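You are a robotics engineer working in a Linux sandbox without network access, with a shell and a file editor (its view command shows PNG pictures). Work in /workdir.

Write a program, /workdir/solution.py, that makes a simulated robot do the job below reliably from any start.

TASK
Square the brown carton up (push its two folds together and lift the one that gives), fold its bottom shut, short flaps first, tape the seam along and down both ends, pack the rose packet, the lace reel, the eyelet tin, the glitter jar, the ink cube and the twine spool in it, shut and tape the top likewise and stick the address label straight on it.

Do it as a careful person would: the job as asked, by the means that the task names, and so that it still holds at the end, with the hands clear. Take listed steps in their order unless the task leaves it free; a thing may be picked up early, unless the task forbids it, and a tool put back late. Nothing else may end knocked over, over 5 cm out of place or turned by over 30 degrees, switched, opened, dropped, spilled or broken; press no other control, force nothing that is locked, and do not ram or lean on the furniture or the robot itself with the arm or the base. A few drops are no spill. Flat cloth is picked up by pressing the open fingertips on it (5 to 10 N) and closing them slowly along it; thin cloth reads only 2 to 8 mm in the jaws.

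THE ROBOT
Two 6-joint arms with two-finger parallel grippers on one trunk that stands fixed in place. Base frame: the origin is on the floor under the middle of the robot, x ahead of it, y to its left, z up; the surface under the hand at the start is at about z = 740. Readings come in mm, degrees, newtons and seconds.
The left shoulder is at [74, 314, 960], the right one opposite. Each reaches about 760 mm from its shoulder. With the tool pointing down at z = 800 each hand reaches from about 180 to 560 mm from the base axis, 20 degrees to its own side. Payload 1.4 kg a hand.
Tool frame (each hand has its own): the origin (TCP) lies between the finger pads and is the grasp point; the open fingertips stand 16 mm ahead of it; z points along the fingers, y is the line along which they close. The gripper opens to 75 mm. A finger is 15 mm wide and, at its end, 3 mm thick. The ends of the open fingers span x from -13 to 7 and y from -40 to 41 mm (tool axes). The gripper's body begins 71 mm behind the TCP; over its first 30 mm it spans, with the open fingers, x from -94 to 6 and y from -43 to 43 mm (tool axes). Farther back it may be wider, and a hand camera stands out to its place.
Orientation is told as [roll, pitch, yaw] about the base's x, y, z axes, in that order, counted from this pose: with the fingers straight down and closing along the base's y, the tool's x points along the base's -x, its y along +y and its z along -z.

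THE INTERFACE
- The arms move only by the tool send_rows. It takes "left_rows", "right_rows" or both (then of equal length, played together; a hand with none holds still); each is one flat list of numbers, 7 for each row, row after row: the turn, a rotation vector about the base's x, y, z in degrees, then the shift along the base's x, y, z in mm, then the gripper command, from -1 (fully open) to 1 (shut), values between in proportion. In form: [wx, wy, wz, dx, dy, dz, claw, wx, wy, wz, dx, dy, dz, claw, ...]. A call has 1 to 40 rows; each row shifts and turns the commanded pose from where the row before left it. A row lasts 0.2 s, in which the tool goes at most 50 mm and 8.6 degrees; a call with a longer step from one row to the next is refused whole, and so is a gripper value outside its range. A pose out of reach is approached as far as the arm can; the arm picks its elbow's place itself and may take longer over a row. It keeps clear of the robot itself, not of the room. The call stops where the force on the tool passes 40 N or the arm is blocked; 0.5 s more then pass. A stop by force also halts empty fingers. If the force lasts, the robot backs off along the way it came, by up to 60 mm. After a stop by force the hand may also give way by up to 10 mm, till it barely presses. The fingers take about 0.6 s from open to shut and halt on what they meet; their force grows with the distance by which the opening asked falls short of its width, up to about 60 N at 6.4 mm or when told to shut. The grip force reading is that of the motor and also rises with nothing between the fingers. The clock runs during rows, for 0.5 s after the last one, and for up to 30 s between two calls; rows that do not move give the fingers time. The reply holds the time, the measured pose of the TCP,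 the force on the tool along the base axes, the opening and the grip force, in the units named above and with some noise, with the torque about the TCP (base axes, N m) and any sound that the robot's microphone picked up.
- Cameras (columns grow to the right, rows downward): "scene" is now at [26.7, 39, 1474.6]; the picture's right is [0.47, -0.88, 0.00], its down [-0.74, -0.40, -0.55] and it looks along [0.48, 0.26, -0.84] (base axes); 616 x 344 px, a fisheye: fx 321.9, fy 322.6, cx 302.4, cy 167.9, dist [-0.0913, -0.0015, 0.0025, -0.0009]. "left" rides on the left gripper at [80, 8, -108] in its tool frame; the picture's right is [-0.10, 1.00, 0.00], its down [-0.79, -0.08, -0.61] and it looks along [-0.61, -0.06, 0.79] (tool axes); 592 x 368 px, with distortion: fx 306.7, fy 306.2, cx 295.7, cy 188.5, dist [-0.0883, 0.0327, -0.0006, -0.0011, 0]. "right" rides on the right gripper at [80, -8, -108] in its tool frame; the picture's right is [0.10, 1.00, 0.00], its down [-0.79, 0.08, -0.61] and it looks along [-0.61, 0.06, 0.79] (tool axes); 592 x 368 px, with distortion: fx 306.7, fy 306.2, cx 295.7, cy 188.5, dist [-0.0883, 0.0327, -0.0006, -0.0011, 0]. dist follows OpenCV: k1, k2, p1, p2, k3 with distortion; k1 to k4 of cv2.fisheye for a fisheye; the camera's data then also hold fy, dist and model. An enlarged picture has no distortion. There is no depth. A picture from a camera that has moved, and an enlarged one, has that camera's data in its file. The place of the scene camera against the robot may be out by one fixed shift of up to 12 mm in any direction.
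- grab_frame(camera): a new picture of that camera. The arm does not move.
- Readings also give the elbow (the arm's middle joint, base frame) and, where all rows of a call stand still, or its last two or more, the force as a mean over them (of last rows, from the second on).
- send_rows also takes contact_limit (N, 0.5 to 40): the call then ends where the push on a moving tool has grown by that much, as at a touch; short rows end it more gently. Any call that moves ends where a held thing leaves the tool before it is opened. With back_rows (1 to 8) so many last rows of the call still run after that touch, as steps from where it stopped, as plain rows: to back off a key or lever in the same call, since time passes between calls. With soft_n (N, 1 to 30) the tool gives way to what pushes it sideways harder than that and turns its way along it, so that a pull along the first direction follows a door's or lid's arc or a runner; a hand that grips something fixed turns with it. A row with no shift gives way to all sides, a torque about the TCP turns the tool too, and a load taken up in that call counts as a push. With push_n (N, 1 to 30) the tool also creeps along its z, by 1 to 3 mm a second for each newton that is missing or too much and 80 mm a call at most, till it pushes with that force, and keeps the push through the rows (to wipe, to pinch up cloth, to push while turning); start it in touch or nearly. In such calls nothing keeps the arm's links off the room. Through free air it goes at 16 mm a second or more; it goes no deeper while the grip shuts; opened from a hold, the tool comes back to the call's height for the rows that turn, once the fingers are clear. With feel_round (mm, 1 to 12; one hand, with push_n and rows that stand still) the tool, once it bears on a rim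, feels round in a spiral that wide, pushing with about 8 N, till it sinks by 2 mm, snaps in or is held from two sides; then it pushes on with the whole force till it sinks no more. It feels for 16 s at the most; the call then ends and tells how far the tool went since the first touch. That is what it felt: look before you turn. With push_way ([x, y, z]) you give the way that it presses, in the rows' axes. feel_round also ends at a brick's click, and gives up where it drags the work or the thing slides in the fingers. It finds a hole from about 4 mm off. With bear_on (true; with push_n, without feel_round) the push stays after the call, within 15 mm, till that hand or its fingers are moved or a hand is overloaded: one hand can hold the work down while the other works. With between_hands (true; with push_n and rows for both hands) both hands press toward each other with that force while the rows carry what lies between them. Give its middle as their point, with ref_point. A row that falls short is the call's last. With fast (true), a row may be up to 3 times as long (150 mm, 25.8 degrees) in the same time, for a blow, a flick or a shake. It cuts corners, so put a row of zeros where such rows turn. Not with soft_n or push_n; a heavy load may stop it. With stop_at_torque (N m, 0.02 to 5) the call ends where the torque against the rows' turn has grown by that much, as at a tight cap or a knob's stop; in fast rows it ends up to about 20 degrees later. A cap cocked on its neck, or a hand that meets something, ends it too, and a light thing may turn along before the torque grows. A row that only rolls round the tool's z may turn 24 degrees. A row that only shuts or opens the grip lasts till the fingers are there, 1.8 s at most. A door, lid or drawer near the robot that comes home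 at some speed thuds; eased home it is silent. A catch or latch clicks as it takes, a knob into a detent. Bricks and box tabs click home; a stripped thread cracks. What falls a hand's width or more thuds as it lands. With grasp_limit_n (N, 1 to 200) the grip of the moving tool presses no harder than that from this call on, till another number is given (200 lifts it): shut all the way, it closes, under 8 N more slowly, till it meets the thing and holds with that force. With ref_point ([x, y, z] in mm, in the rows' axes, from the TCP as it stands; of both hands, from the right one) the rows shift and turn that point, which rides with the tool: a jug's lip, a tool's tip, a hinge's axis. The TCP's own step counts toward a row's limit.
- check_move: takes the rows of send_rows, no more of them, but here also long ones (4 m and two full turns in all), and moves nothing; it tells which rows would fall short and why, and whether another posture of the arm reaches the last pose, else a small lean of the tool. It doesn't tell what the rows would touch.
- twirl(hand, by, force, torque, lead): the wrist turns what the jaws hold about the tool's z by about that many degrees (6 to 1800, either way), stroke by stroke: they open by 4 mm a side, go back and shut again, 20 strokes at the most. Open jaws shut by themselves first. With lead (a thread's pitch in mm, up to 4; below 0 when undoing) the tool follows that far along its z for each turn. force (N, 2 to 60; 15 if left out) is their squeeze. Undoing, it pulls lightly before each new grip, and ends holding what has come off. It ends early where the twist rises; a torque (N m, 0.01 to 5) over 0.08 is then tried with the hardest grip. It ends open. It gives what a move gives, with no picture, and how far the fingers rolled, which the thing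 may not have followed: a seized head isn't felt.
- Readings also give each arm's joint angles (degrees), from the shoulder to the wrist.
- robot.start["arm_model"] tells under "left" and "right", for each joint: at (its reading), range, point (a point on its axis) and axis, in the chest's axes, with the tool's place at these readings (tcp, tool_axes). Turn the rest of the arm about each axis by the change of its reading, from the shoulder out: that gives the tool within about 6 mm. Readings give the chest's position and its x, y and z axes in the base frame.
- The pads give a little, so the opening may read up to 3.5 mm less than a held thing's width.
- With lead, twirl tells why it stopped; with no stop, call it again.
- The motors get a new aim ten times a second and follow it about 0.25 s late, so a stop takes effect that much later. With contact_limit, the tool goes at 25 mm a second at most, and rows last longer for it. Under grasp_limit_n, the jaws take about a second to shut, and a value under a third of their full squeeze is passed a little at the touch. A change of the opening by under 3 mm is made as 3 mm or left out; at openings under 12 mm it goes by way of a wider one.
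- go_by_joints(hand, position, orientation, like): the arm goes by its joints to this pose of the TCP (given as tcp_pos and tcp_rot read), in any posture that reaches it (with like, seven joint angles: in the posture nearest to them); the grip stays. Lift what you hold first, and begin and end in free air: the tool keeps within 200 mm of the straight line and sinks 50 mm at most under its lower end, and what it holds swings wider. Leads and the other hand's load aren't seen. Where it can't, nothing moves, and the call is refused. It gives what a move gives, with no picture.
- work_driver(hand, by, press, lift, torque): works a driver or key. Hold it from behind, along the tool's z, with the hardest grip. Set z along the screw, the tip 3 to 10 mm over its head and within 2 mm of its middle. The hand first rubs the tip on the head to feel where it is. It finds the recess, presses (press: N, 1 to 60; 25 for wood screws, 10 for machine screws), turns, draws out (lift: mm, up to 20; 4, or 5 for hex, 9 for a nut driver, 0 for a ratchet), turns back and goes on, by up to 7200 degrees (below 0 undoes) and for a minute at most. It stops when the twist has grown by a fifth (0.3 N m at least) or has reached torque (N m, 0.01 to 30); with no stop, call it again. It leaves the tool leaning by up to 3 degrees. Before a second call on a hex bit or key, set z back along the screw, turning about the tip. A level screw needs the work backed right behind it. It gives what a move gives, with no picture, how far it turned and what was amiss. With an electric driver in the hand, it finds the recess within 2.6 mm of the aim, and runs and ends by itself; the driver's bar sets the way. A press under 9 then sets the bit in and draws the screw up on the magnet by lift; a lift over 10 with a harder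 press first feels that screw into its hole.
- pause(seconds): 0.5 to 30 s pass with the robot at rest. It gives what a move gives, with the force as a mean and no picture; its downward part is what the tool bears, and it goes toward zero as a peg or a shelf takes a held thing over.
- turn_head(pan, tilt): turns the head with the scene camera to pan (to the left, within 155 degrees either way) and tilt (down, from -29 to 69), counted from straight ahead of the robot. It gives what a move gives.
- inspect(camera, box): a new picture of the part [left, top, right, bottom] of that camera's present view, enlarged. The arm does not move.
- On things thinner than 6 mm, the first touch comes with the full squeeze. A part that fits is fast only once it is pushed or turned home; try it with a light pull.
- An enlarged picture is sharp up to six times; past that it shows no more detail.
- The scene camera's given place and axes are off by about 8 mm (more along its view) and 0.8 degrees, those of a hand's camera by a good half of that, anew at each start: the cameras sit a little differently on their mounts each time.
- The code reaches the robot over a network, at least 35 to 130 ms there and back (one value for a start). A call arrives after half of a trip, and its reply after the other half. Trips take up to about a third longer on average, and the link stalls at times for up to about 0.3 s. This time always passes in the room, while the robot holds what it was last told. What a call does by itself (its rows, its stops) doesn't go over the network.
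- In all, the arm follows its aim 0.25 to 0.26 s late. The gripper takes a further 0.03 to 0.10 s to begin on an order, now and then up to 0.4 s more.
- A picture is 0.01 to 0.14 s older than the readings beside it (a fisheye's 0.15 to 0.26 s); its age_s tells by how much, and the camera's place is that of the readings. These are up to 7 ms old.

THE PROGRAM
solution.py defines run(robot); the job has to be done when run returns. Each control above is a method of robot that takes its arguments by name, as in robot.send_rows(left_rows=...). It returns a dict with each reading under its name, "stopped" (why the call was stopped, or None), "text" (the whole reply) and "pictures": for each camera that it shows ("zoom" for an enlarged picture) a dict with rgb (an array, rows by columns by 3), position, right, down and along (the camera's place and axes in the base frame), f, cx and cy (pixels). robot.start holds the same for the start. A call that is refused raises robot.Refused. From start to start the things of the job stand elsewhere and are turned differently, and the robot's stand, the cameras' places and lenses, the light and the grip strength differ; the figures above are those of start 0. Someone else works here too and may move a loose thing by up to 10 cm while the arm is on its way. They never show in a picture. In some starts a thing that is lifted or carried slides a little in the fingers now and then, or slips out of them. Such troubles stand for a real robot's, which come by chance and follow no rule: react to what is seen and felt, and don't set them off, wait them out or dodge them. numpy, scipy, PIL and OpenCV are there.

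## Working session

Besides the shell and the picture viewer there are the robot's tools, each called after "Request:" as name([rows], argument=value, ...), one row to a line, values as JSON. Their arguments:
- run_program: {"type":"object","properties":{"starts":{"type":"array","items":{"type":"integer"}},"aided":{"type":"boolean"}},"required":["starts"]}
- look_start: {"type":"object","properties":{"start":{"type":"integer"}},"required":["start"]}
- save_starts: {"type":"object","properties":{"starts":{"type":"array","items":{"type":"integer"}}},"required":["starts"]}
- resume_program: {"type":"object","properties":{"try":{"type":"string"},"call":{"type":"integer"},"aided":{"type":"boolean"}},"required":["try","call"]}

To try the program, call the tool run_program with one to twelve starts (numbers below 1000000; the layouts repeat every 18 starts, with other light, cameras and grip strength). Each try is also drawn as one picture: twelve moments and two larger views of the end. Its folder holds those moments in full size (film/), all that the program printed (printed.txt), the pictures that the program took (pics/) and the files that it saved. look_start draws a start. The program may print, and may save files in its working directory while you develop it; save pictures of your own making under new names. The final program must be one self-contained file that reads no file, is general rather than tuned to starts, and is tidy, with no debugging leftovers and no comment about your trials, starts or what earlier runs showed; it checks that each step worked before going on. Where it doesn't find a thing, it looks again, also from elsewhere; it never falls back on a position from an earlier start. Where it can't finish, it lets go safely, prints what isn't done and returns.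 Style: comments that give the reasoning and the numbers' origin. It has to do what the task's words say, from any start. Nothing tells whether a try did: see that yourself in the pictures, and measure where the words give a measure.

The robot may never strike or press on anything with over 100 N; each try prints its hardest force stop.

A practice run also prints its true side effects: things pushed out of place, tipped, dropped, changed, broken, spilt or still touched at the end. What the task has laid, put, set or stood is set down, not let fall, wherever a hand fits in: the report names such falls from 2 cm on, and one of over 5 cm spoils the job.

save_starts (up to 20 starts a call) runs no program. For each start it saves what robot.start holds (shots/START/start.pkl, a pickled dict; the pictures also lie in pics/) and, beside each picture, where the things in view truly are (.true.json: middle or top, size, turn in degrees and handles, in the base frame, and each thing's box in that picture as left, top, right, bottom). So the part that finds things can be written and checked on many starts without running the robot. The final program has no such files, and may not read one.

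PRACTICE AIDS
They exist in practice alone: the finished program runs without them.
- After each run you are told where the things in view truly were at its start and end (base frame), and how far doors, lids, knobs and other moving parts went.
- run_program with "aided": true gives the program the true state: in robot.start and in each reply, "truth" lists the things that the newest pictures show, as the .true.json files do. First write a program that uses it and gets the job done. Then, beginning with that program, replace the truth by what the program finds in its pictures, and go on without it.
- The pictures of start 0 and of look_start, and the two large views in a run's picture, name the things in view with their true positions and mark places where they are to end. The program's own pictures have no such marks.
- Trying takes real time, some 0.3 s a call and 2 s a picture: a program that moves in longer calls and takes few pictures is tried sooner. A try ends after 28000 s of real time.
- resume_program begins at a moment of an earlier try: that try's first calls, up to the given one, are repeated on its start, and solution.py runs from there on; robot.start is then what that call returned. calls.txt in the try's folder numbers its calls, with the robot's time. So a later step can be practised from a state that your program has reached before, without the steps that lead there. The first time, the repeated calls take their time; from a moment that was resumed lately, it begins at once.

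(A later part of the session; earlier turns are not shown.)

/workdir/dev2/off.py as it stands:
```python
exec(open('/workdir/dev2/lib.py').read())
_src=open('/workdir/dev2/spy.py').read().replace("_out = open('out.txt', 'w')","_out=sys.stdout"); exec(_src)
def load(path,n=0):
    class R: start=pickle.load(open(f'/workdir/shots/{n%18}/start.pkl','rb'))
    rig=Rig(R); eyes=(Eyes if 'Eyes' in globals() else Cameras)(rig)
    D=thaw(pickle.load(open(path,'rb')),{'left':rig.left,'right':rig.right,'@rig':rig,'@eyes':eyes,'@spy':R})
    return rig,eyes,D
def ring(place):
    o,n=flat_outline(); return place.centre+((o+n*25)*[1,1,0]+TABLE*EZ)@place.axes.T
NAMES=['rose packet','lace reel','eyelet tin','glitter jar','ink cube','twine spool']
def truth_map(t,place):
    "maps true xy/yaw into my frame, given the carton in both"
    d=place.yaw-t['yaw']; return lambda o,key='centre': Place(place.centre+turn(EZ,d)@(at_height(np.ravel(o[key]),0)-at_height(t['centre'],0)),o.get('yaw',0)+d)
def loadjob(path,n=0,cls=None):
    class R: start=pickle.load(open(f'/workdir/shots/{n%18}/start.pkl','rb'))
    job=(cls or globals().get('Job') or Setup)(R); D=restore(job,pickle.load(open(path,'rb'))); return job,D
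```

```bash
cd /workdir; cp dev2/sol_113.py.txt solution.py; for d in runs/114_start*; do echo "== $d"; grep -v "^  File\|ok calib\|ok survey\|^  still\|@ trouble\|attempt$" $d/out.txt | cut -c1-190 | head -24; done
```

```text
== runs/114_start219
 seen 0 None [ 428.  -467.5    0. ] 24  26 s
 seen 0 None [ 428.  -467.5    0. ] 24  11 s
 plan reel False side -1 askew 0 z [ 38.7  17.  -90.6] ease 25 -> [ 295. -470.    0.] 65.0
 took 21.8 91
 seen 0 None [ 299.  -464.5    0. ] 64  11 s
 ok bring_gun 98 t203
 took 21.8 107
DROP 0.65 [ 416.9 -326.1 1009.4] t227
 seen 180 None [ 510. -468.    0.] 166 [0.35, 0.21, 0.57, 0.16, 0.25, 0.22, 0.21, 0.37] 90 s
  true seen 125 t242 [424.0, -437.0, 767.0] 163.0 176 [[508.0, -480.0, 761.0]]
 plan reel False side 1 askew 0 z [ 20.2  -4.9 -97.8] ease 23 -> [ 330. -340.    0.] -35.0
 took 21.8 134
  look took 135 lag [ 0.9 -0.8 -2.6] w 21.8 [422.0, -440.0, 825.0] [[508.0, -479.0, 819.0]] 166.0 176
   ! stopped 140 stopped in row 3 (right hand): the arm was blocked (hand on something outside); the commanded pose i
   ! stopped 142 stopped in row 8 (right hand): the held thing left the tool; the commanded pose is now the measured 
PRINT At 302 s: the right arm was stopped on its way.
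 line 2448, in bring_gun  line 3075, in see_gun  line 2354, in see_gun  line 598, in park  line 589, in travel
PRINT At 313 s: the tape gun is not to be seen.
 line 2448, in bring_gun  line 3075, in see_gun  line 2356, in see_gun  line 1291, in find_fallen_gun
<run_path>.Trouble: the tape gun is not to be seen
  @ fail 159 t340 [488.0, -2.0, 744.0] -80.0 1
== runs/114_start223
 seen 0 None [ 258.  -452.5    0. ] 4  15 s
 seen 0 None [ 257.5 -452.5    0. ] 4  16 s
 plan reel False side -1 askew 0 z [   0.    0. -100.] ease 19 -> [ 295. -470.    0.] 65.0
 took 21.8 88
PRINT At 191 s: the tape gun is not to be seen.
 line 2448, in bring_gun  line 3075, in see_gun  line 2356, in see_gun  line 1291, in find_fallen_gun
PRINT At 249 s: the tape gun is not to be seen.
 line 2448, in bring_gun  line 3075, in see_gun  line 2356, in see_gun  line 1291, in find_fallen_gun
PRINT At 304 s: the tape gun is not to be seen.
 line 2448, in bring_gun  line 3075, in see_gun  line 2356, in see_gun  line 1291, in find_fallen_gun
<run_path>.Trouble: the tape gun is not to be seen
  @ fail 156 t360 [348.0, 33.0, 746.0] -103.0 2
== runs/114_start227
 seen 0 None [ 383.5 -392.5    0. ] 24  25 s
 seen 0 None [ 383.5 -392.5    0. ] 24  15 s
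 plan reel False side -1 askew 0 z [ 38.5  17.5 -90.6] ease 25 -> [ 295. -470.    0.] 65.0
 took 21.8 89
 seen 0 None [ 292.5 -467.     0. ] 64  12 s
 ok bring_gun 97 t194
 took 21.8 105
DROP 0.56 [ 378.7 -335.7  930.5] t217
 seen 0 None [ 329.  -388.5    0. ] 60  10 s
 plan reel False side -1 askew 0 z [ 21.2  36.5 -90.6] ease 25 -> [ 295. -470.    0.] 65.0
 took 21.8 130
 seen 0 None [ 293.5 -470.     0. ] 64  18 s
 ok bring_gun 139 t285
RECOVERED t285 real 336
 took 21.8 148
Traceback (most recent call last):
<run_path>.Trouble: the right hand cannot reach [ 437. -290. 1061.]
  @ fail 149 t305 [448.0, 59.0, 742.0] -105.0 0 | r [ 2.  -1.7 -2.3] F[ 0. -1. -6.] w21.8
== runs/114_start237
 seen 0 None [ 428.5 -468.5    0. ] 24  15 s
 seen 0 None [ 428.5 -468.5    0. ] 24  17 s
 plan reel False side -1 askew 0 z [ 38.6  17.2 -90.6] ease 25 -> [ 295. -470.    0.] 65.0
 took 21.8 87
 seen 0 None [ 297.5 -462.5    0. ] 63  16 s
 ok bring_gun 95 t209
 took 21.8 103
DROP 0.53 [ 396.5 -348.1  971.3] t232
 seen 90 None [ 572. -373.    0.] 142 [0.34, 0.56, 0.21, 0.5, 0.43, 0.4, 0.33, 0.34] 86 s
  true seen 120 t247
 plan reel False side 1 askew -24 z [ 33.   24.6 -91.1] ease 1 -> [ 365. -540.    0.] 65.0
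 took 32.8 133
  look took 134 lag [  2.5  -3.2 -19.1] w 32.8 [499.0, -328.0, 811.0] [[568.0, -393.0, 819.0]] 140.0 110
PRINT At 312 s: the tape gun is not to be seen.
 line 2448, in bring_gun  line 3075, in see_gun  line 2356, in see_gun  line 1291, in find_fallen_gun
PRINT At 340 s: the tape gun is not to be seen.
 line 2448, in bring_gun  line 3075, in see_gun  line 2356, in see_gun  line 1291, in find_fallen_gun
<run_path>.Trouble: the tape gun is not to be seen
  @ fail 165 t367
== runs/114_start241
 seen 0 None [ 261.5 -452.5    0. ] 4  20 s
 seen 0 None [ 261.5 -452.5    0. ] 4  13 s
 plan reel False side -1 askew 0 z [   0.    0. -100.] ease 22 -> [ 295. -470.    0.] 65.0
 took 21.8 91
PRINT At 205 s: the tape gun is not to be seen.
 line 2448, in bring_gun  line 3075, in see_gun  line 2356, in see_gun  line 1291, in find_fallen_gun
PRINT At 263 s: the tape gun is not to be seen.
 line 2448, in bring_gun  line 3075, in see_gun  line 2356, in see_gun  line 1291, in find_fallen_gun
PRINT At 316 s: the tape gun is not to be seen.
 line 2448, in bring_gun  line 3075, in see_gun  line 2356, in see_gun  line 1291, in find_fallen_gun
<run_path>.Trouble: the tape gun is not to be seen
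  @ fail 159 t369 [347.0, 33.0, 746.0] -103.0 2
== runs/114_start245
 seen 0 None [ 384.5 -394.     0. ] 24  16 s
 seen 0 None [ 384.5 -394.     0. ] 24  15 s
 plan reel False side -1 askew 0 z [ 38.5  17.5 -90.6] ease 25 -> [ 295. -470.    0.] 65.0
 took 21.8 87
 seen 0 None [ 294.5 -470.     0. ] 65  11 s
 ok bring_gun 95 t193
 took 21.8 103
DROP 0.62 [ 409.2 -337.7  997.4] t217
PRINT At 231 s: the tape gun is not to be seen.
 line 2448, in bring_gun  line 3075, in see_gun  line 2356, in see_gun  line 1291, in find_fallen_gun
PRINT At 261 s: the tape gun is not to be seen.
 line 2448, in bring_gun  line 3075, in see_gun  line 2356, in see_gun  line 1291, in find_fallen_gun
<run_path>.Trouble: the tape gun is not to be seen
  @ fail 133 t291 [443.0, 57.0, 742.0] -103.0 0
== runs/114_start255
 seen 0 None [ 429.5 -466.5    0. ] 24  17 s
 seen 0 None [ 429.5 -466.5    0. ] 24  15 s
 plan reel False side -1 askew 0 z [ 38.5  17.3 -90.6] ease 25 -> [ 295. -470.    0.] 65.0
 took 21.8 87
 seen 0 None [ 298.  -461.5    0. ] 64  17 s
 ok bring_gun 95 t194
 took 21.8 103
DROP 0.73 [ 411.  -298.2  972.1] t218
 seen 180 None [ 492. -373.    0.] 178 [0.36, 0.28, 0.59, 0.16, 0.25, 0.23, 0.2, 0.32] 85 s
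  true seen 120 t233 [400.0, -361.0, 767.0] 174.0 176 [[491.0, -388.0, 761.0]]
 plan reel False side 1 askew 0 z [ 20.8  -0.5 -97.8] ease 23 -> [ 330. -340.    0.] -35.0
 took 21.8 126
  look took 127 lag [ 0.5  0.  -1.2] w 21.8 [399.0, -362.0, 825.0] [[491.0, -384.0, 819.0]] 177.0 176
   ! stopped 133 stopped in row 2 (right hand): the arm was blocked (hand on something outside); the commanded pose i
   ! stopped 135 stopped in row 11 (right hand): the held thing left the tool; the commanded pose is now the measured
PRINT At 290 s: the right arm was stopped on its way.
 line 2448, in bring_gun  line 3075, in see_gun  line 2354, in see_gun  line 598, in park  line 589, in travel
PRINT At 300 s: the tape gun is not to be seen.
 line 2448, in bring_gun  line 3075, in see_gun  line 2356, in see_gun  line 1291, in find_fallen_gun
<run_path>.Trouble: the tape gun is not to be seen
  @ fail 152 t327 [482.0, 0.0, 742.0] -72.0 0
== runs/114_start259
 seen 0 None [ 259.5 -453.     0. ] 4  23 s
 seen 0 None [ 259.5 -453.     0. ] 4  18 s
 plan reel False side -1 askew 0 z [   0.    0. -100.] ease 20 -> [ 295. -470.    0.] 65.0
 took 21.7 87
PRINT At 184 s: the tape gun is not to be seen.
 line 2448, in bring_gun  line 3075, in see_gun  line 2356, in see_gun  line 1291, in find_fallen_gun
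PRINT At 241 s: the tape gun is not to be seen.
 line 2448, in bring_gun  line 3075, in see_gun  line 2356, in see_gun  line 1291, in find_fallen_gun
PRINT At 295 s: the tape gun is not to be seen.
 line 2448, in bring_gun  line 3075, in see_gun  line 2356, in see_gun  line 1291, in find_fallen_gun
<run_path>.Trouble: the tape gun is not to be seen
  @ fail 155 t349
== runs/114_start263
 seen 0 None [ 384.5 -392.5    0. ] 25  16 s
 seen 0 None [ 384.5 -392.5    0. ] 25  20 s
 plan reel False side -1 askew 0 z [ 38.4  17.6 -90.6] ease 25 -> [ 295. -470.    0.] 65.0
 took 21.8 88
 seen 0 None [ 294. -467.    0.] 65  16 s
 ok bring_gun 96 t182
 took 21.8 104
DROP 0.52 [ 393.1 -354.1  967.2] t205
 seen -90 -21 [ 542. -387.    0.] 152 [0.35, 0.45, 0.2, 0.47, 0.39, 0.32, 0.27, 0.28] 90 s
  true seen 121 t219 [459.0, -348.0, 789.0] 151.0 90 [[541.0, -393.0, 772.0]]
 plan reel False side 1 askew 12 z [ 18.7 -28.5 -94. ] ease 27 -> [ 505. -460.    0.] 145.0
 took 33.8 130
  look took 131 lag [ 1.9  0.9 -2.5] w 33.8 [454.0, -353.0, 839.0] [[539.0, -394.0, 827.0]] 152.0 80
 seen 0 None [ 505.5 -369.     0. ] 167 [0.58, 0.26, 0.1, 0.18, 0.19, 0.21, 0.18, 0.19] 92 s
  true seen 150 t283 [411.0, -371.0, 769.0] 166.0 0 [[506.0, -376.0, 769.0]]
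 plan reel False side 1 askew 0 z [   0.    0. -100.] ease 17 -> [ 295. -500.    0.] 65.0
 took 21.8 162
 seen 0 None [ 290.5 -502.5    0. ] 64  9 s
 plan reel False side -1 askew 0 z [  9.   18.7 -97.8] ease 19 -> [ 295. -470.    0.] 65.0
 took 21.8 178
 seen 0 None [ 291.5 -466.5    0. ] 64  14 s
 ok bring_gun 186 t378
RECOVERED t378 real 556
real 556
```

```bash
cd /workdir; ls dev2 src; wc -l src/* solution.py; cat dev2/g1.py; cat src/07_things*
```

```text
dev2:
10_flat_before_ledge.py.txt
10_flat_ledge.py.txt
S
c1.py
c2.py
c3.py
c4.py
c5.py
c6.py
c7.py
c8.py
d1.py
d2.py
e.py
ed.py
g1.py
g2.py
g3.py
k1.py
lay.py
lg
lib.py
lint.py
mk.py
mk.sh
mkx.py
off.py
p1.py
p2.py
s1.py
s2.py
sim.py
sm
sol_113.py.txt
spy.py
src_113
stage.py
sv.py
t1.py
t2.py
t3.py
tidy.py
v.py
w1.py
w2.py
w3.py
w4.py
x1.py
x2.py
x3.py
x4.py
x5.py

src:
01_head.py
02_arm.py
03_rig.py
04_view.py
05_carton.py
06_eyes.py
07_things.py
08_setup.py
09_handling.py
10_flat.py
11_fold.py
12_tape.py
13_pack.py
14_label.py
15_job.py
   131 src/01_head.py
   211 src/02_arm.py
   256 src/03_rig.py
    84 src/04_view.py
    83 src/05_carton.py
   268 src/06_eyes.py
   333 src/07_things.py
   108 src/08_setup.py
   265 src/09_handling.py
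   296 src/10_flat.py
   208 src/11_fold.py
   356 src/12_tape.py
   209 src/13_pack.py
    78 src/14_label.py
    42 src/15_job.py
  2855 solution.py
  5783 total
exec(open('/workdir/dev2/off.py').read())
def scene(run,n,tiles,cy):
    class R: start=pickle.load(open(f'/workdir/shots/{n%18}/start.pkl','rb'))
    job=Job(R); e=job.eyes; d=f'/workdir/runs/{run}_start{n}/pics/'
    def V(f):
        p=json.load(open(f[:-4]+'.json')); p['rgb']=cv2.imread(f)[...,::-1].copy(); return e.register(p,None)
    e.latest['scene']=V(sorted(glob.glob(d+'*_scene.png'))[-1])
    spots=grid(np.arange(300,620,10),np.arange(-500,360,10),[TABLE]); e.learn_table([e.latest['scene']],spots.reshape(-1,3))
    vs=[V(d+f'{t}_zoom.png') for t in tiles]
    job.note_carton(Carton(Place(vec(392,cy,0),0),short=(90,90),long=(53,53)))
    return job,vs,e.stitch(vs,(170,-820),(830,-60))
if __name__=='__main__' and len(sys.argv)>1:
  ims=[]
  for r in (0,90,180,270,-90): h,a=Gun.settled(r); print(r,h,np.degrees(np.arcsin(-a[2,0])))
  for n,t,cy in ((204,range(387,391),-19),(206,range(409,413),-51)):
    job,vs,view=scene(113,n,t,cy); t0=time.time()
    try: print(job.eyes.find_fallen_gun(view,job.gun,vec(420,-430,0),job.carton.plates()))
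    except Trouble as x: print(x)
    print(time.time()-t0,[(round(s,2),p.centre[:2],p.yaw,r) for s,p,r in job.eyes.found])
    s,p,r=max(job.eyes.found,key=lambda m:m[0]); o,a=Gun.resting(p,r); im=np.ascontiguousarray(view.rgb.astype(np.uint8)); pts,parts=Gun.body()
    ims.append(dots(im,view.pixels(o+pts[::37]@a.T)))
  mont(ims,2,900)


# --------------------------------------------------------------------------- loose things

# Colours as Cameras.hues gives them (the table is zero): the mean, and how far from it counts.
WHITE = vec((0.17, -0.12, 0.55), (0.12, 0.12, 0.28))
PALE = vec((0.19, -0.11, 0.20), (0.12, 0.11, 0.70))
TEAL = vec((-0.30, -0.09, -0.10), (0.20, 0.14, 0.80))
PINK = vec((0.55, -0.29, 0.08), (0.18, 0.14, 0.45))
GOLD = vec((0.45, 0.65, -0.25), (0.25, 0.33, 0.70))
PURPLE = vec((0.57, -0.80, -0.60), (0.33, 0.40, 1.00))
GLARING_PURPLE = vec((0.40, -0.62, -0.30), (0.30, 0.38, 1.00))
WOOD = vec((0.41, 0.25, 0.07), (0.14, 0.15, 0.40))
RED = vec((1.25, -0.08, -0.90), (0.42, 0.25, 0.90))
GLARING_RED = vec((1.05, -0.08, -0.70), (0.50, 0.21, 1.10))
ORANGE = vec((0.64, 0.80, -0.30), (0.22, 0.40, 1.00))
BOARD_COLOUR = vec((0.42, 0.21, -0.50), (0.20, 0.19, 3.00))
BLACK = vec((0.20, -0.15, -1.50), (0.25, 0.20, 0.75))


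class Patch:
    """A level disc (size: radius) or rectangle (size: half sides) of one colour on a thing."""

    def __init__(self, colour, height, size, centre=(0, 0), hole=None):
        self.colour, self.height, self.size, self.centre, self.hole = colour, height, size, centre, hole
        self.radius = norm(vec(*centre)) + norm(np.atleast_1d(size))

    def pattern(self, cells, cell):
        """Weights that score 1 where the patch has its colour and a 4 mm rim round it has not."""
        def beyond(size):
            return norm(cells - self.centre) - size if np.isscalar(size) else (np.abs(cells - self.centre) - size).max(-1)

        outward = beyond(self.size)
        if self.hole is not None:
            outward = np.maximum(outward, -beyond(self.hole))
        inside = np.clip(0.5 - outward / cell, 0, 1)
        rim = np.clip(0.5 - (outward - 4) / cell, 0, 1) - inside
        inside *= 0.1 + np.exp(np.minimum(outward, 0) / 4)        # the edge tells most about the place
        return (inside / inside.sum() - rim / rim.sum()).astype(np.float32)


class Thing:
    """Something to be found and handled.

    It looks the same when turned by `symmetry` (0 if round).  A match has to score `least`,
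    which is about two thirds of what it scores in plain view.  A hand's camera looks for the
    patches `close_up`, if there are any.
    """

    def __init__(self, name, size, symmetry, least, patches, close_up=None):
        self.name, self.size, self.symmetry = name, vec(*size), symmetry
        self.least, self.patches, self.close_up = least, patches, close_up or patches
        self.hard_to_see = self.fallen = False
        self.least_room = 1           # that a grasp must leave; it grows when the hand has met something
        self.radius = norm(self.size[:2]) / 2 if symmetry else size[0] / 2
        self.height = size[2]
        self.place = None

    def outline(self, place):
        """Points round its foot."""
        square = vec(*[point for point in itertools.product((-1, 0, 1), (-1, 0, 1), [0]) if any(point)])
        return place(0, 0, TABLE + 10) + (square if self.symmetry else unit(square)) * self.size / 2 @ place.axes.T

    def blocks(self, place=None):
        """A box round it, or two crossed ones for a round thing."""
        place, half = place or self.place, self.size / 2
        if self.symmetry:
            return [Block(place(0, 0, TABLE + half[2]), place.axes, half)]
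        return [Block(place(0, 0, TABLE + half[2]), turn(EZ, yaw), half * (0.95, 0.5, 1)) for yaw in (0, 60, 120)]


ROLLER, ROLLER_RADIUS = vec(234, -33, 0), 12.5
GUN_MIDDLE, GUN_WEIGHT = vec(125, 10, -5), 4.8


class Gun(Thing):
    """The tape gun.  Its frame: the handle's middle, u toward the roller, z up as it lies on its plate.

    After a fall it may rest otherwise: turned about its handle by `rolled`, and with that raised
    by `slope`.  On its reel (-90) it rocks onto its nose or its handle, unless something props it up.
    """

    rolled, slope = 0, None

    def blocks(self, place=None):
        origin, axes = self.resting(place or self.place, self.rolled, self.slope)
        parts = ((3, 0, 65, 13), (127, 28, 50, 50), (205, -16, 42, 32), (52, 38, 18, 28))
        return [Block(origin + axes @ vec(u, v, 0), axes, (a, b, 29)) for u, v, a, b in parts]

    @staticmethod
    @functools.lru_cache
    def body():
        """Points that fill it, and for each whether it is red (1), orange (2) or neither (3)."""
        points = grid(np.arange(-62, 247, 2.5), np.arange(-46, 81, 2.5), np.linspace(-29, 29, 24)).reshape(-1, 3)
        (u, v, z), reel = points.T, norm(points[:, :2] - (127, 27.5))
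        plate = (z < -26) & (u > 50) & (v < np.minimum(35, 170 - 0.85 * u)) & (v > -15 - 0.11 * u) & (u < 236)
        tape = (reel < 52) | ((np.abs(v - 300 + 1.45 * u) < 4) & (u > 165) & (u < 222))
        parts = np.select([plate | (norm(points[:, :2] - ROLLER[:2]) < ROLLER_RADIUS),
                           (reel < 36) | ((u < 62) & (np.abs(v) < 11.5) & (np.abs(z) < 15)), tape & (np.abs(z) < 24)], [3, 1, 2])
        return points[parts > 0], parts[parts > 0]

    @staticmethod
    @functools.lru_cache
    def settled(rolled, slope):
        """Its handle's height and its axes; with no slope given, where its centre of gravity is lowest."""
        slopes = np.arange(-25, 55 if rolled <= 180 else 0, 0.5) if slope is None else [slope]
        options = turn(EY, slopes) @ turn(EX, rolled)
        heights = -(Gun.body()[0] @ options[:, 2].T).min(0)
        best = np.argmin(heights + options[:, 2] @ GUN_MIDDLE)
        return heights[best], options[best]

    @staticmethod
    def resting(place, rolled, slope):
        height, axes = Gun.settled(rolled, slope)
        return place(0, 0, TABLE + height), place.axes @ axes


def things_of_the_job():
    """Sizes and marks as measured in pictures."""
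    return (
        Thing("rose packet", (85, 52, 34), 180, 0.45,
              [Patch(WHITE, 34, (37, 21)), Patch(TEAL, 34, (42.5, 26), hole=(37, 21))]),
        Thing("lace reel", (54, 54, 26), 0, 0.57, [Patch(WHITE, 26, 17.5), Patch(PINK, 26, 27, hole=17.5)]),
        Thing("eyelet tin", (52, 52, 26), 0, 0.6, [Patch(PALE, 26, 25.5)]),
        Thing("ink cube", (50, 50, 24), 90, 0.28, [Patch(PURPLE, 24, (25, 25)), Patch(PURPLE, 2, (25, 25))],
              [Patch(GLARING_PURPLE, 24, (25, 25)), Patch(GLARING_PURPLE, 2, (25, 25))]),
        Thing("glitter jar", (45, 45, 39), 0, 0.52, [Patch(WHITE, 40, 16), Patch(GOLD, 40, 22.5, hole=16)],
              [Patch(PALE, 40, 16), Patch(GOLD, 40, 22.5, hole=16)]),
        Thing("twine spool", (46, 46, 38), 0, 0.65, [Patch(WOOD, 38, 23)]),
        Gun("tape gun", (307, 125, 58), 360, 0.45,
            [Patch(RED, 57, 36, (127, 27.5)), Patch(BLACK, 55, 12.5, (233, -33)), Patch(RED, 42, (62, 12), (3, 0))],
            [Patch(GLARING_RED, 57, 36, (127, 27.5)), Patch(GLARING_RED, 42, (62, 12), (3, 0))]),
        Thing("address label", (114, 76, 75), 180, 0.55, [Patch(WHITE, 75, (57, 38))]))


class Terrain:
    """Where the table ends and where it holds things that are none of the job's."""

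    XS, YS, CELL = np.arange(120, 880, 4), np.arange(-860, 620, 4), 4
    HEIGHT = TABLE + 62               # of the stapler, the tallest of those near the work

    def __init__(self, eyes, survey, known):
        points = grid(self.XS, self.YS, [TABLE])[:, :, 0]
        bare = eyes.is_table(survey, eyes.plan_view(survey, self.XS, self.YS)).astype(np.uint8)
        table = np.zeros_like(bare)
        cv2.fillConvexPoly(table, cv2.convexHull(cv2.findNonZero(cv2.morphologyEx(bare, cv2.MORPH_OPEN, np.ones((7, 7))))), 1)
        for block in known:
            grown = Block(block.centre, block.axes, block.half + 8)
            bare |= np.isfinite(grown.entry(survey.position, points - survey.position))
        others = cv2.morphologyEx((1 - bare) & (table | (points[..., 0] > 620)), cv2.MORPH_OPEN, np.ones((4, 4)))
        self.to_edge, self.to_others = (self.CELL * (cv2.distanceTransform(free, cv2.DIST_L2, 5) - 0.5)
                                        for free in (table, 1 - others))
        self.near_edge = float(points[:, np.abs(self.YS + 50) < 200][table[:, np.abs(self.YS + 50) < 200] > 0, 0].min())

    def read(self, distances, points):
        return sample(distances, (points[..., 1::-1] - (self.YS[0], self.XS[0])) / self.CELL)

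    def distance(self, points):
        return np.hypot(np.maximum(self.read(self.to_others, points), 0), np.maximum(points[..., 2] - self.HEIGHT, 0))


class Eyes(Cameras):
    """Finds things in pictures."""

    def likeness(self, view, rgb, colour):
        spread = colour[1] * ((1.25, 1.25, 2.2) if view.arm else 1)         # a hand shades what it looks at
        red, blue, green = self.table_hues[view.camera] + colour[0]
        lit = 1.2 * np.exp(green + vec(red, 0, -blue))                      # in strong light it washes out
        misses = self.hues(view, rgb) - colour[0]
        miss = np.minimum(*[(((misses - shift) / spread)**2).sum(-1) for shift in (0, hue(np.minimum(lit, 255)) - hue(lit))])
        return (1 / (1 + miss**3)).astype(np.float32)

    def match(self, view, thing, centre, reach, cell, yaws, base=TABLE, taken=()):
        """Lays each patch's plane out flat and slides the patch over it: best score and place."""
        patches = thing.close_up if view.arm else thing.patches
        span = int(max(patch.radius for patch in patches) / cell) + int(6 / cell)
        ticks = [np.arange(-n - span, n + span + 1) * cell for n in (np.ones(2) * reach / cell).astype(int)]
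        xs, ys = centre[0] + ticks[0], centre[1] + ticks[1]
        cells = grid(*[np.arange(-span, span + 1) * cell] * 2)
        letters = np.ones((1 + 2 * int(1.6 / cell),) * 2)         # closing wipes out the print
        maps = [cv2.morphologyEx(self.likeness(view, self.plan_view(view, xs, ys, base + patch.height), patch.colour),
                                 cv2.MORPH_CLOSE, letters) for patch in patches]
        spots = grid(xs[span:-span], ys[span:-span], [TABLE])[:, :, 0]
        free = np.ones(spots.shape[:2], bool)
        for block in taken:
            free &= block.distance(spots) > 10
        best = (-1, None)
        for yaw in yaws:
            own = cells @ Place(ZERO, yaw).axes[:2, :2]
            scores = free * np.mean([cv2.matchTemplate(image, patch.pattern(own, cell), cv2.TM_CCORR)
                                     for image, patch in zip(maps, patches)], 0)
            if scores.max() > best[0]:
                best = scores.max(), Place(spots[np.unravel_index(scores.argmax(), free.shape)], yaw)
        return best

    def find(self, view, thing, centre, reach, yaws=None, base=TABLE, taken=()):
        """A thing's place within `reach` of a point, coarsely and then finely; None if not there."""
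        size = max(patch.radius for patch in thing.patches)
        step = 200 / size if thing.symmetry else 0                # degrees that move its rim 3.5 mm
        low, high = yaws or (0, thing.symmetry)
        place = self.match(view, thing, centre, reach, 2, np.arange(low, high + 0.1, step or 1), base, taken)[1]
        for reach, cell, part in ((5, 1, 0.33), (2, 0.5, 0.1)):
            turns = np.unique(place.yaw + step * part * np.arange(-3, 4))
            score, place = self.match(view, thing, place.centre, reach, cell, turns, base)
        self.score = score
        return place if score > thing.least * (0.8 if view.arm else 1) else None

    def match_body(self, view, gun, pose, centre, reach, cell, yaws, hiding):
        """Draws the gun as the camera would see it against the table, and slides that over the picture."""
        def on_table(points):
            return eye + (points - eye) * (eye[2] - TABLE) / (eye[2] - points[:, 2:])

        eye, (points, parts), span, play = view.position, gun.body(), int(380 / cell), int(reach / cell)
        ticks = np.arange(-play - span, play + span + 1) * cell
        xs, ys = centre[0] + ticks, centre[1] + ticks
        spots, rgb = grid(xs, ys, [TABLE])[:, :, 0], self.plan_view(view, xs, ys)
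        plain = np.isinf([block.entry(eye, spots - eye) for block in hiding]).all(0)
        image = np.stack([plain * self.likeness(view, rgb, colour) for colour in (RED, ORANGE)], -1)
        upward = np.argsort(points @ gun.settled(*pose)[1][2])              # what is higher is drawn later
        upward = upward[::round(cell**3 / 27)]                              # coarse cells take fewer points to fill
        best = (-np.inf, None)
        for yaw in yaws:
            origin, axes = gun.resting(Place(centre, yaw), *pose)
            cells = np.clip((on_table(origin + points[upward] @ axes.T) - centre) / cell, -span, span)
            rows, columns, _ = np.round(cells).astype(int).T + span
            drawn = np.zeros((2 * span + 1,) * 2, np.uint8)
            drawn[rows, columns] = parts[upward]
            near = cv2.dilate(drawn, np.ones((5, 5)))
            left, top, width, height = cv2.boundingRect(near)
            drawn, near = (cut[top:top + height, left:left + width] for cut in (drawn, near > 0))
            pattern = np.stack([(2.0 * (drawn == k) - near) / max((drawn == k).sum(), 1) / 2 for k in (1, 2)], -1)
            window = image[top:top + height + 2 * play, left:left + width + 2 * play]
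            scores = cv2.matchTemplate(window, pattern.astype(np.float32), cv2.TM_CCORR)
            if scores.max() > best[0]:
                best = scores.max(), Place(spots[span:, span:][np.unravel_index(scores.argmax(), scores.shape)], yaw)
        return best

    def find_fallen_gun(self, view, gun, hiding):
        """How the gun is rolled and sloped, and its place."""
        def closer(place, pose, reach, step):
            return (*self.match_body(view, gun, pose, place.centre, reach, 3, place.yaw + step * np.arange(-5, 6), hiding), pose)

        def best(matches):
            return max(matches, key=lambda match: match[0])

        found = []
        for pose in ((0, None), (90, None), (180, None), *[(-90, slope) for slope in (-21, -4, 14, 32, 49)]):
            # Its high parts shift against its foot with the viewing angle, so it is drawn anew every 200 mm.
            centres = grid((220, 420, 620, 820), (-680, -480, -280, -80), [0]).reshape(-1, 3)
            place = best(self.match_body(view, gun, pose, centre, 105, 6, range(0, 360, 8), hiding) for centre in centres)[1]
            found.append(closer(closer(place, pose, 45, 4)[1], pose, 15, 1.5))
        score, place, (rolled, slope) = best(found)
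        if rolled == -90:
            score, place, (rolled, slope) = best(closer(place, (rolled, other), 36, 1)
                                                 for other in range(max(slope - 12, -21), min(slope + 12, 49) + 1, 3))
        self.found = found
        if score < 0.42:                                        # right poses score over 0.5, wrong ones up to 0.4
            raise Trouble("the tape gun is not to be seen")
        return rolled, slope, place

    def contour(self, view, carton):
        """The carton's outline in a view: plate numbers, points in the plates' frames, and for each
        the way along the edge and the way out.  Only points that nothing hides or backs are kept."""
        plates, rows = carton.plates(), []
        for number, plate in enumerate(plates):
            eye = (view.position - plate.centre) @ plate.axes
            for along, out, side, face in itertools.product((0, 1), (0, 1), (-1, 1), (-1, 1)):
                if along != out and (eye[out] * side > plate.half[out]) != (eye[2] * face > plate.half[2]):
                    count = int(plate.half[along] / 4)
                    points = np.zeros((count, 3)) + plate.half * (side * np.eye(3)[out] + face * EZ)
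                    points[:, along] = np.linspace(4 - plate.half[along], plate.half[along] - 4, count)
                    rows += [np.r_[number, point, np.eye(3)[along], side * np.eye(3)[out] + face * EZ] for point in points]
        rows = np.array(rows)
        points, tangents, normals = on_plates(plates, rows)
        pixels, across = across_edges(view, points, tangents, 0.3 * normals)
        rays = view.rays(pixels + 2 * across)
        clear = np.isinf([plate.entry(view.position, view.rays(pixels + k * across)) for plate in plates for k in (2, 7)]).all(0)
        for arm in self.rig.arms:
            centres, radii = arm.balls(arm.joints)
            clear &= (norm(np.cross(rays[:, None], centres - view.position)) > radii + 6).all(1)
        return rows[clear & view.shows(points, 8)]

    def fit_carton(self, view, carton, loose, reach, most_twist):
        """Shifts, turns and bends the carton's model onto its outline; also tells what share of that fits."""
        board = cv2.GaussianBlur(self.likeness(view, cv2.GaussianBlur(view.rgb, (0, 0), 0.8), BOARD_COLOUR), (0, 0), 0.8)

        def outline(model, rows):
            points, tangents, normals = on_plates(model.plates(), rows)
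            return across_edges(view, points, tangents, 0.3 * normals)

        rows = self.contour(view, carton)
        points, across = on_plates(carton.plates(), rows)[0], outline(carton, rows)[1]
        shifts = grid(*[np.arange(-reach, reach + 1, 5)] * 2, [0]).reshape(-1, 1, 3)
        best = (-1, None)
        for twist in np.linspace(-most_twist, most_twist, max(11, most_twist // 3 + 1)):
            pixels = view.pixels(carton.place.centre + (points - carton.place.centre) @ turn(EZ, twist).T + shifts)
            scores = (sample(board, pixels - 7 * across) * (1 - sample(board, pixels + 7 * across))).sum(1)
            if scores.max() > best[0]:
                best = scores.max(), carton.but(place=carton.place.moved((*shifts[scores.argmax(), 0, :2], twist)))
        carton, values = best[1], np.zeros(8)
        spreads = vec(15, 15, 5, *[15 if name in loose else 1 for name in ("corner", "short", "short", "long", "long")])
        for pixel_reach in (25, 16, 9, 5, 3):
            rows = self.contour(view, carton.varied(values))
            pixels, across = outline(carton.varied(values), rows)
            steps = np.arange(-pixel_reach - 2, pixel_reach + 2.1, 0.5)
            offsets, heights = steepest(-np.gradient(profiles(board, pixels, across, steps), 0.5, axis=1), steps, pixel_reach)
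            good = (heights > 0.12) & (np.abs(offsets) < pixel_reach)
            if good.sum() < 20:
                return 0, None
            found = (pixels + offsets[:, None] * across)[good]
            values = fit(lambda v: ((view.pixels(on_plates(carton.varied(v).plates(), rows[good])[0]) - found) * across[good]).sum(1),
                         values, spreads, pixel_reach / 2.5, rounds=2)
        self.score, self.seen = good.mean(), (view, pixels, good)
        return good.mean(), carton.varied(values)

    def survey(self, low=(170, -820), high=(830, 570)):
        """Enlarged scene pictures of a part of the table, joined as if seen straight down."""
        counts = np.ceil(np.subtract(high, low) / 380).astype(int)
        xs, ys = (np.linspace(a, b, n + 1) for a, b, n in zip(low, high, counts))
        return self.stitch([self.take(around=grid(xs[i:i + 2] + (-15, 15), ys[j:j + 2] + (-15, 15), [TABLE]).reshape(-1, 3))
                            for i in range(counts[0]) for j in range(counts[1])], low, high)

    def stitch(self, tiles, low, high, cell=0.7):
        xs, ys = np.arange(low[0], high[0] + 90, cell), np.arange(low[1] - 60, high[1] + 60, cell)
        rgb = 0
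        for view in [self.corrected(self.latest["scene"])] + tiles:
            plan = self.plan_view(view, xs, ys)
            rgb = np.where(plan.any(-1, keepdims=True), plan, rgb)
        x, y, z = view.position
        joined = View(dict(rgb=rgb, position=view.position, right=EY, down=EX, along=-EZ, f=(z - TABLE) / cell,
                           cx=(y - ys[0]) / cell, cy=(x - xs[0]) / cell))
        joined.camera, joined.arm = "scene", None
        return joined
```

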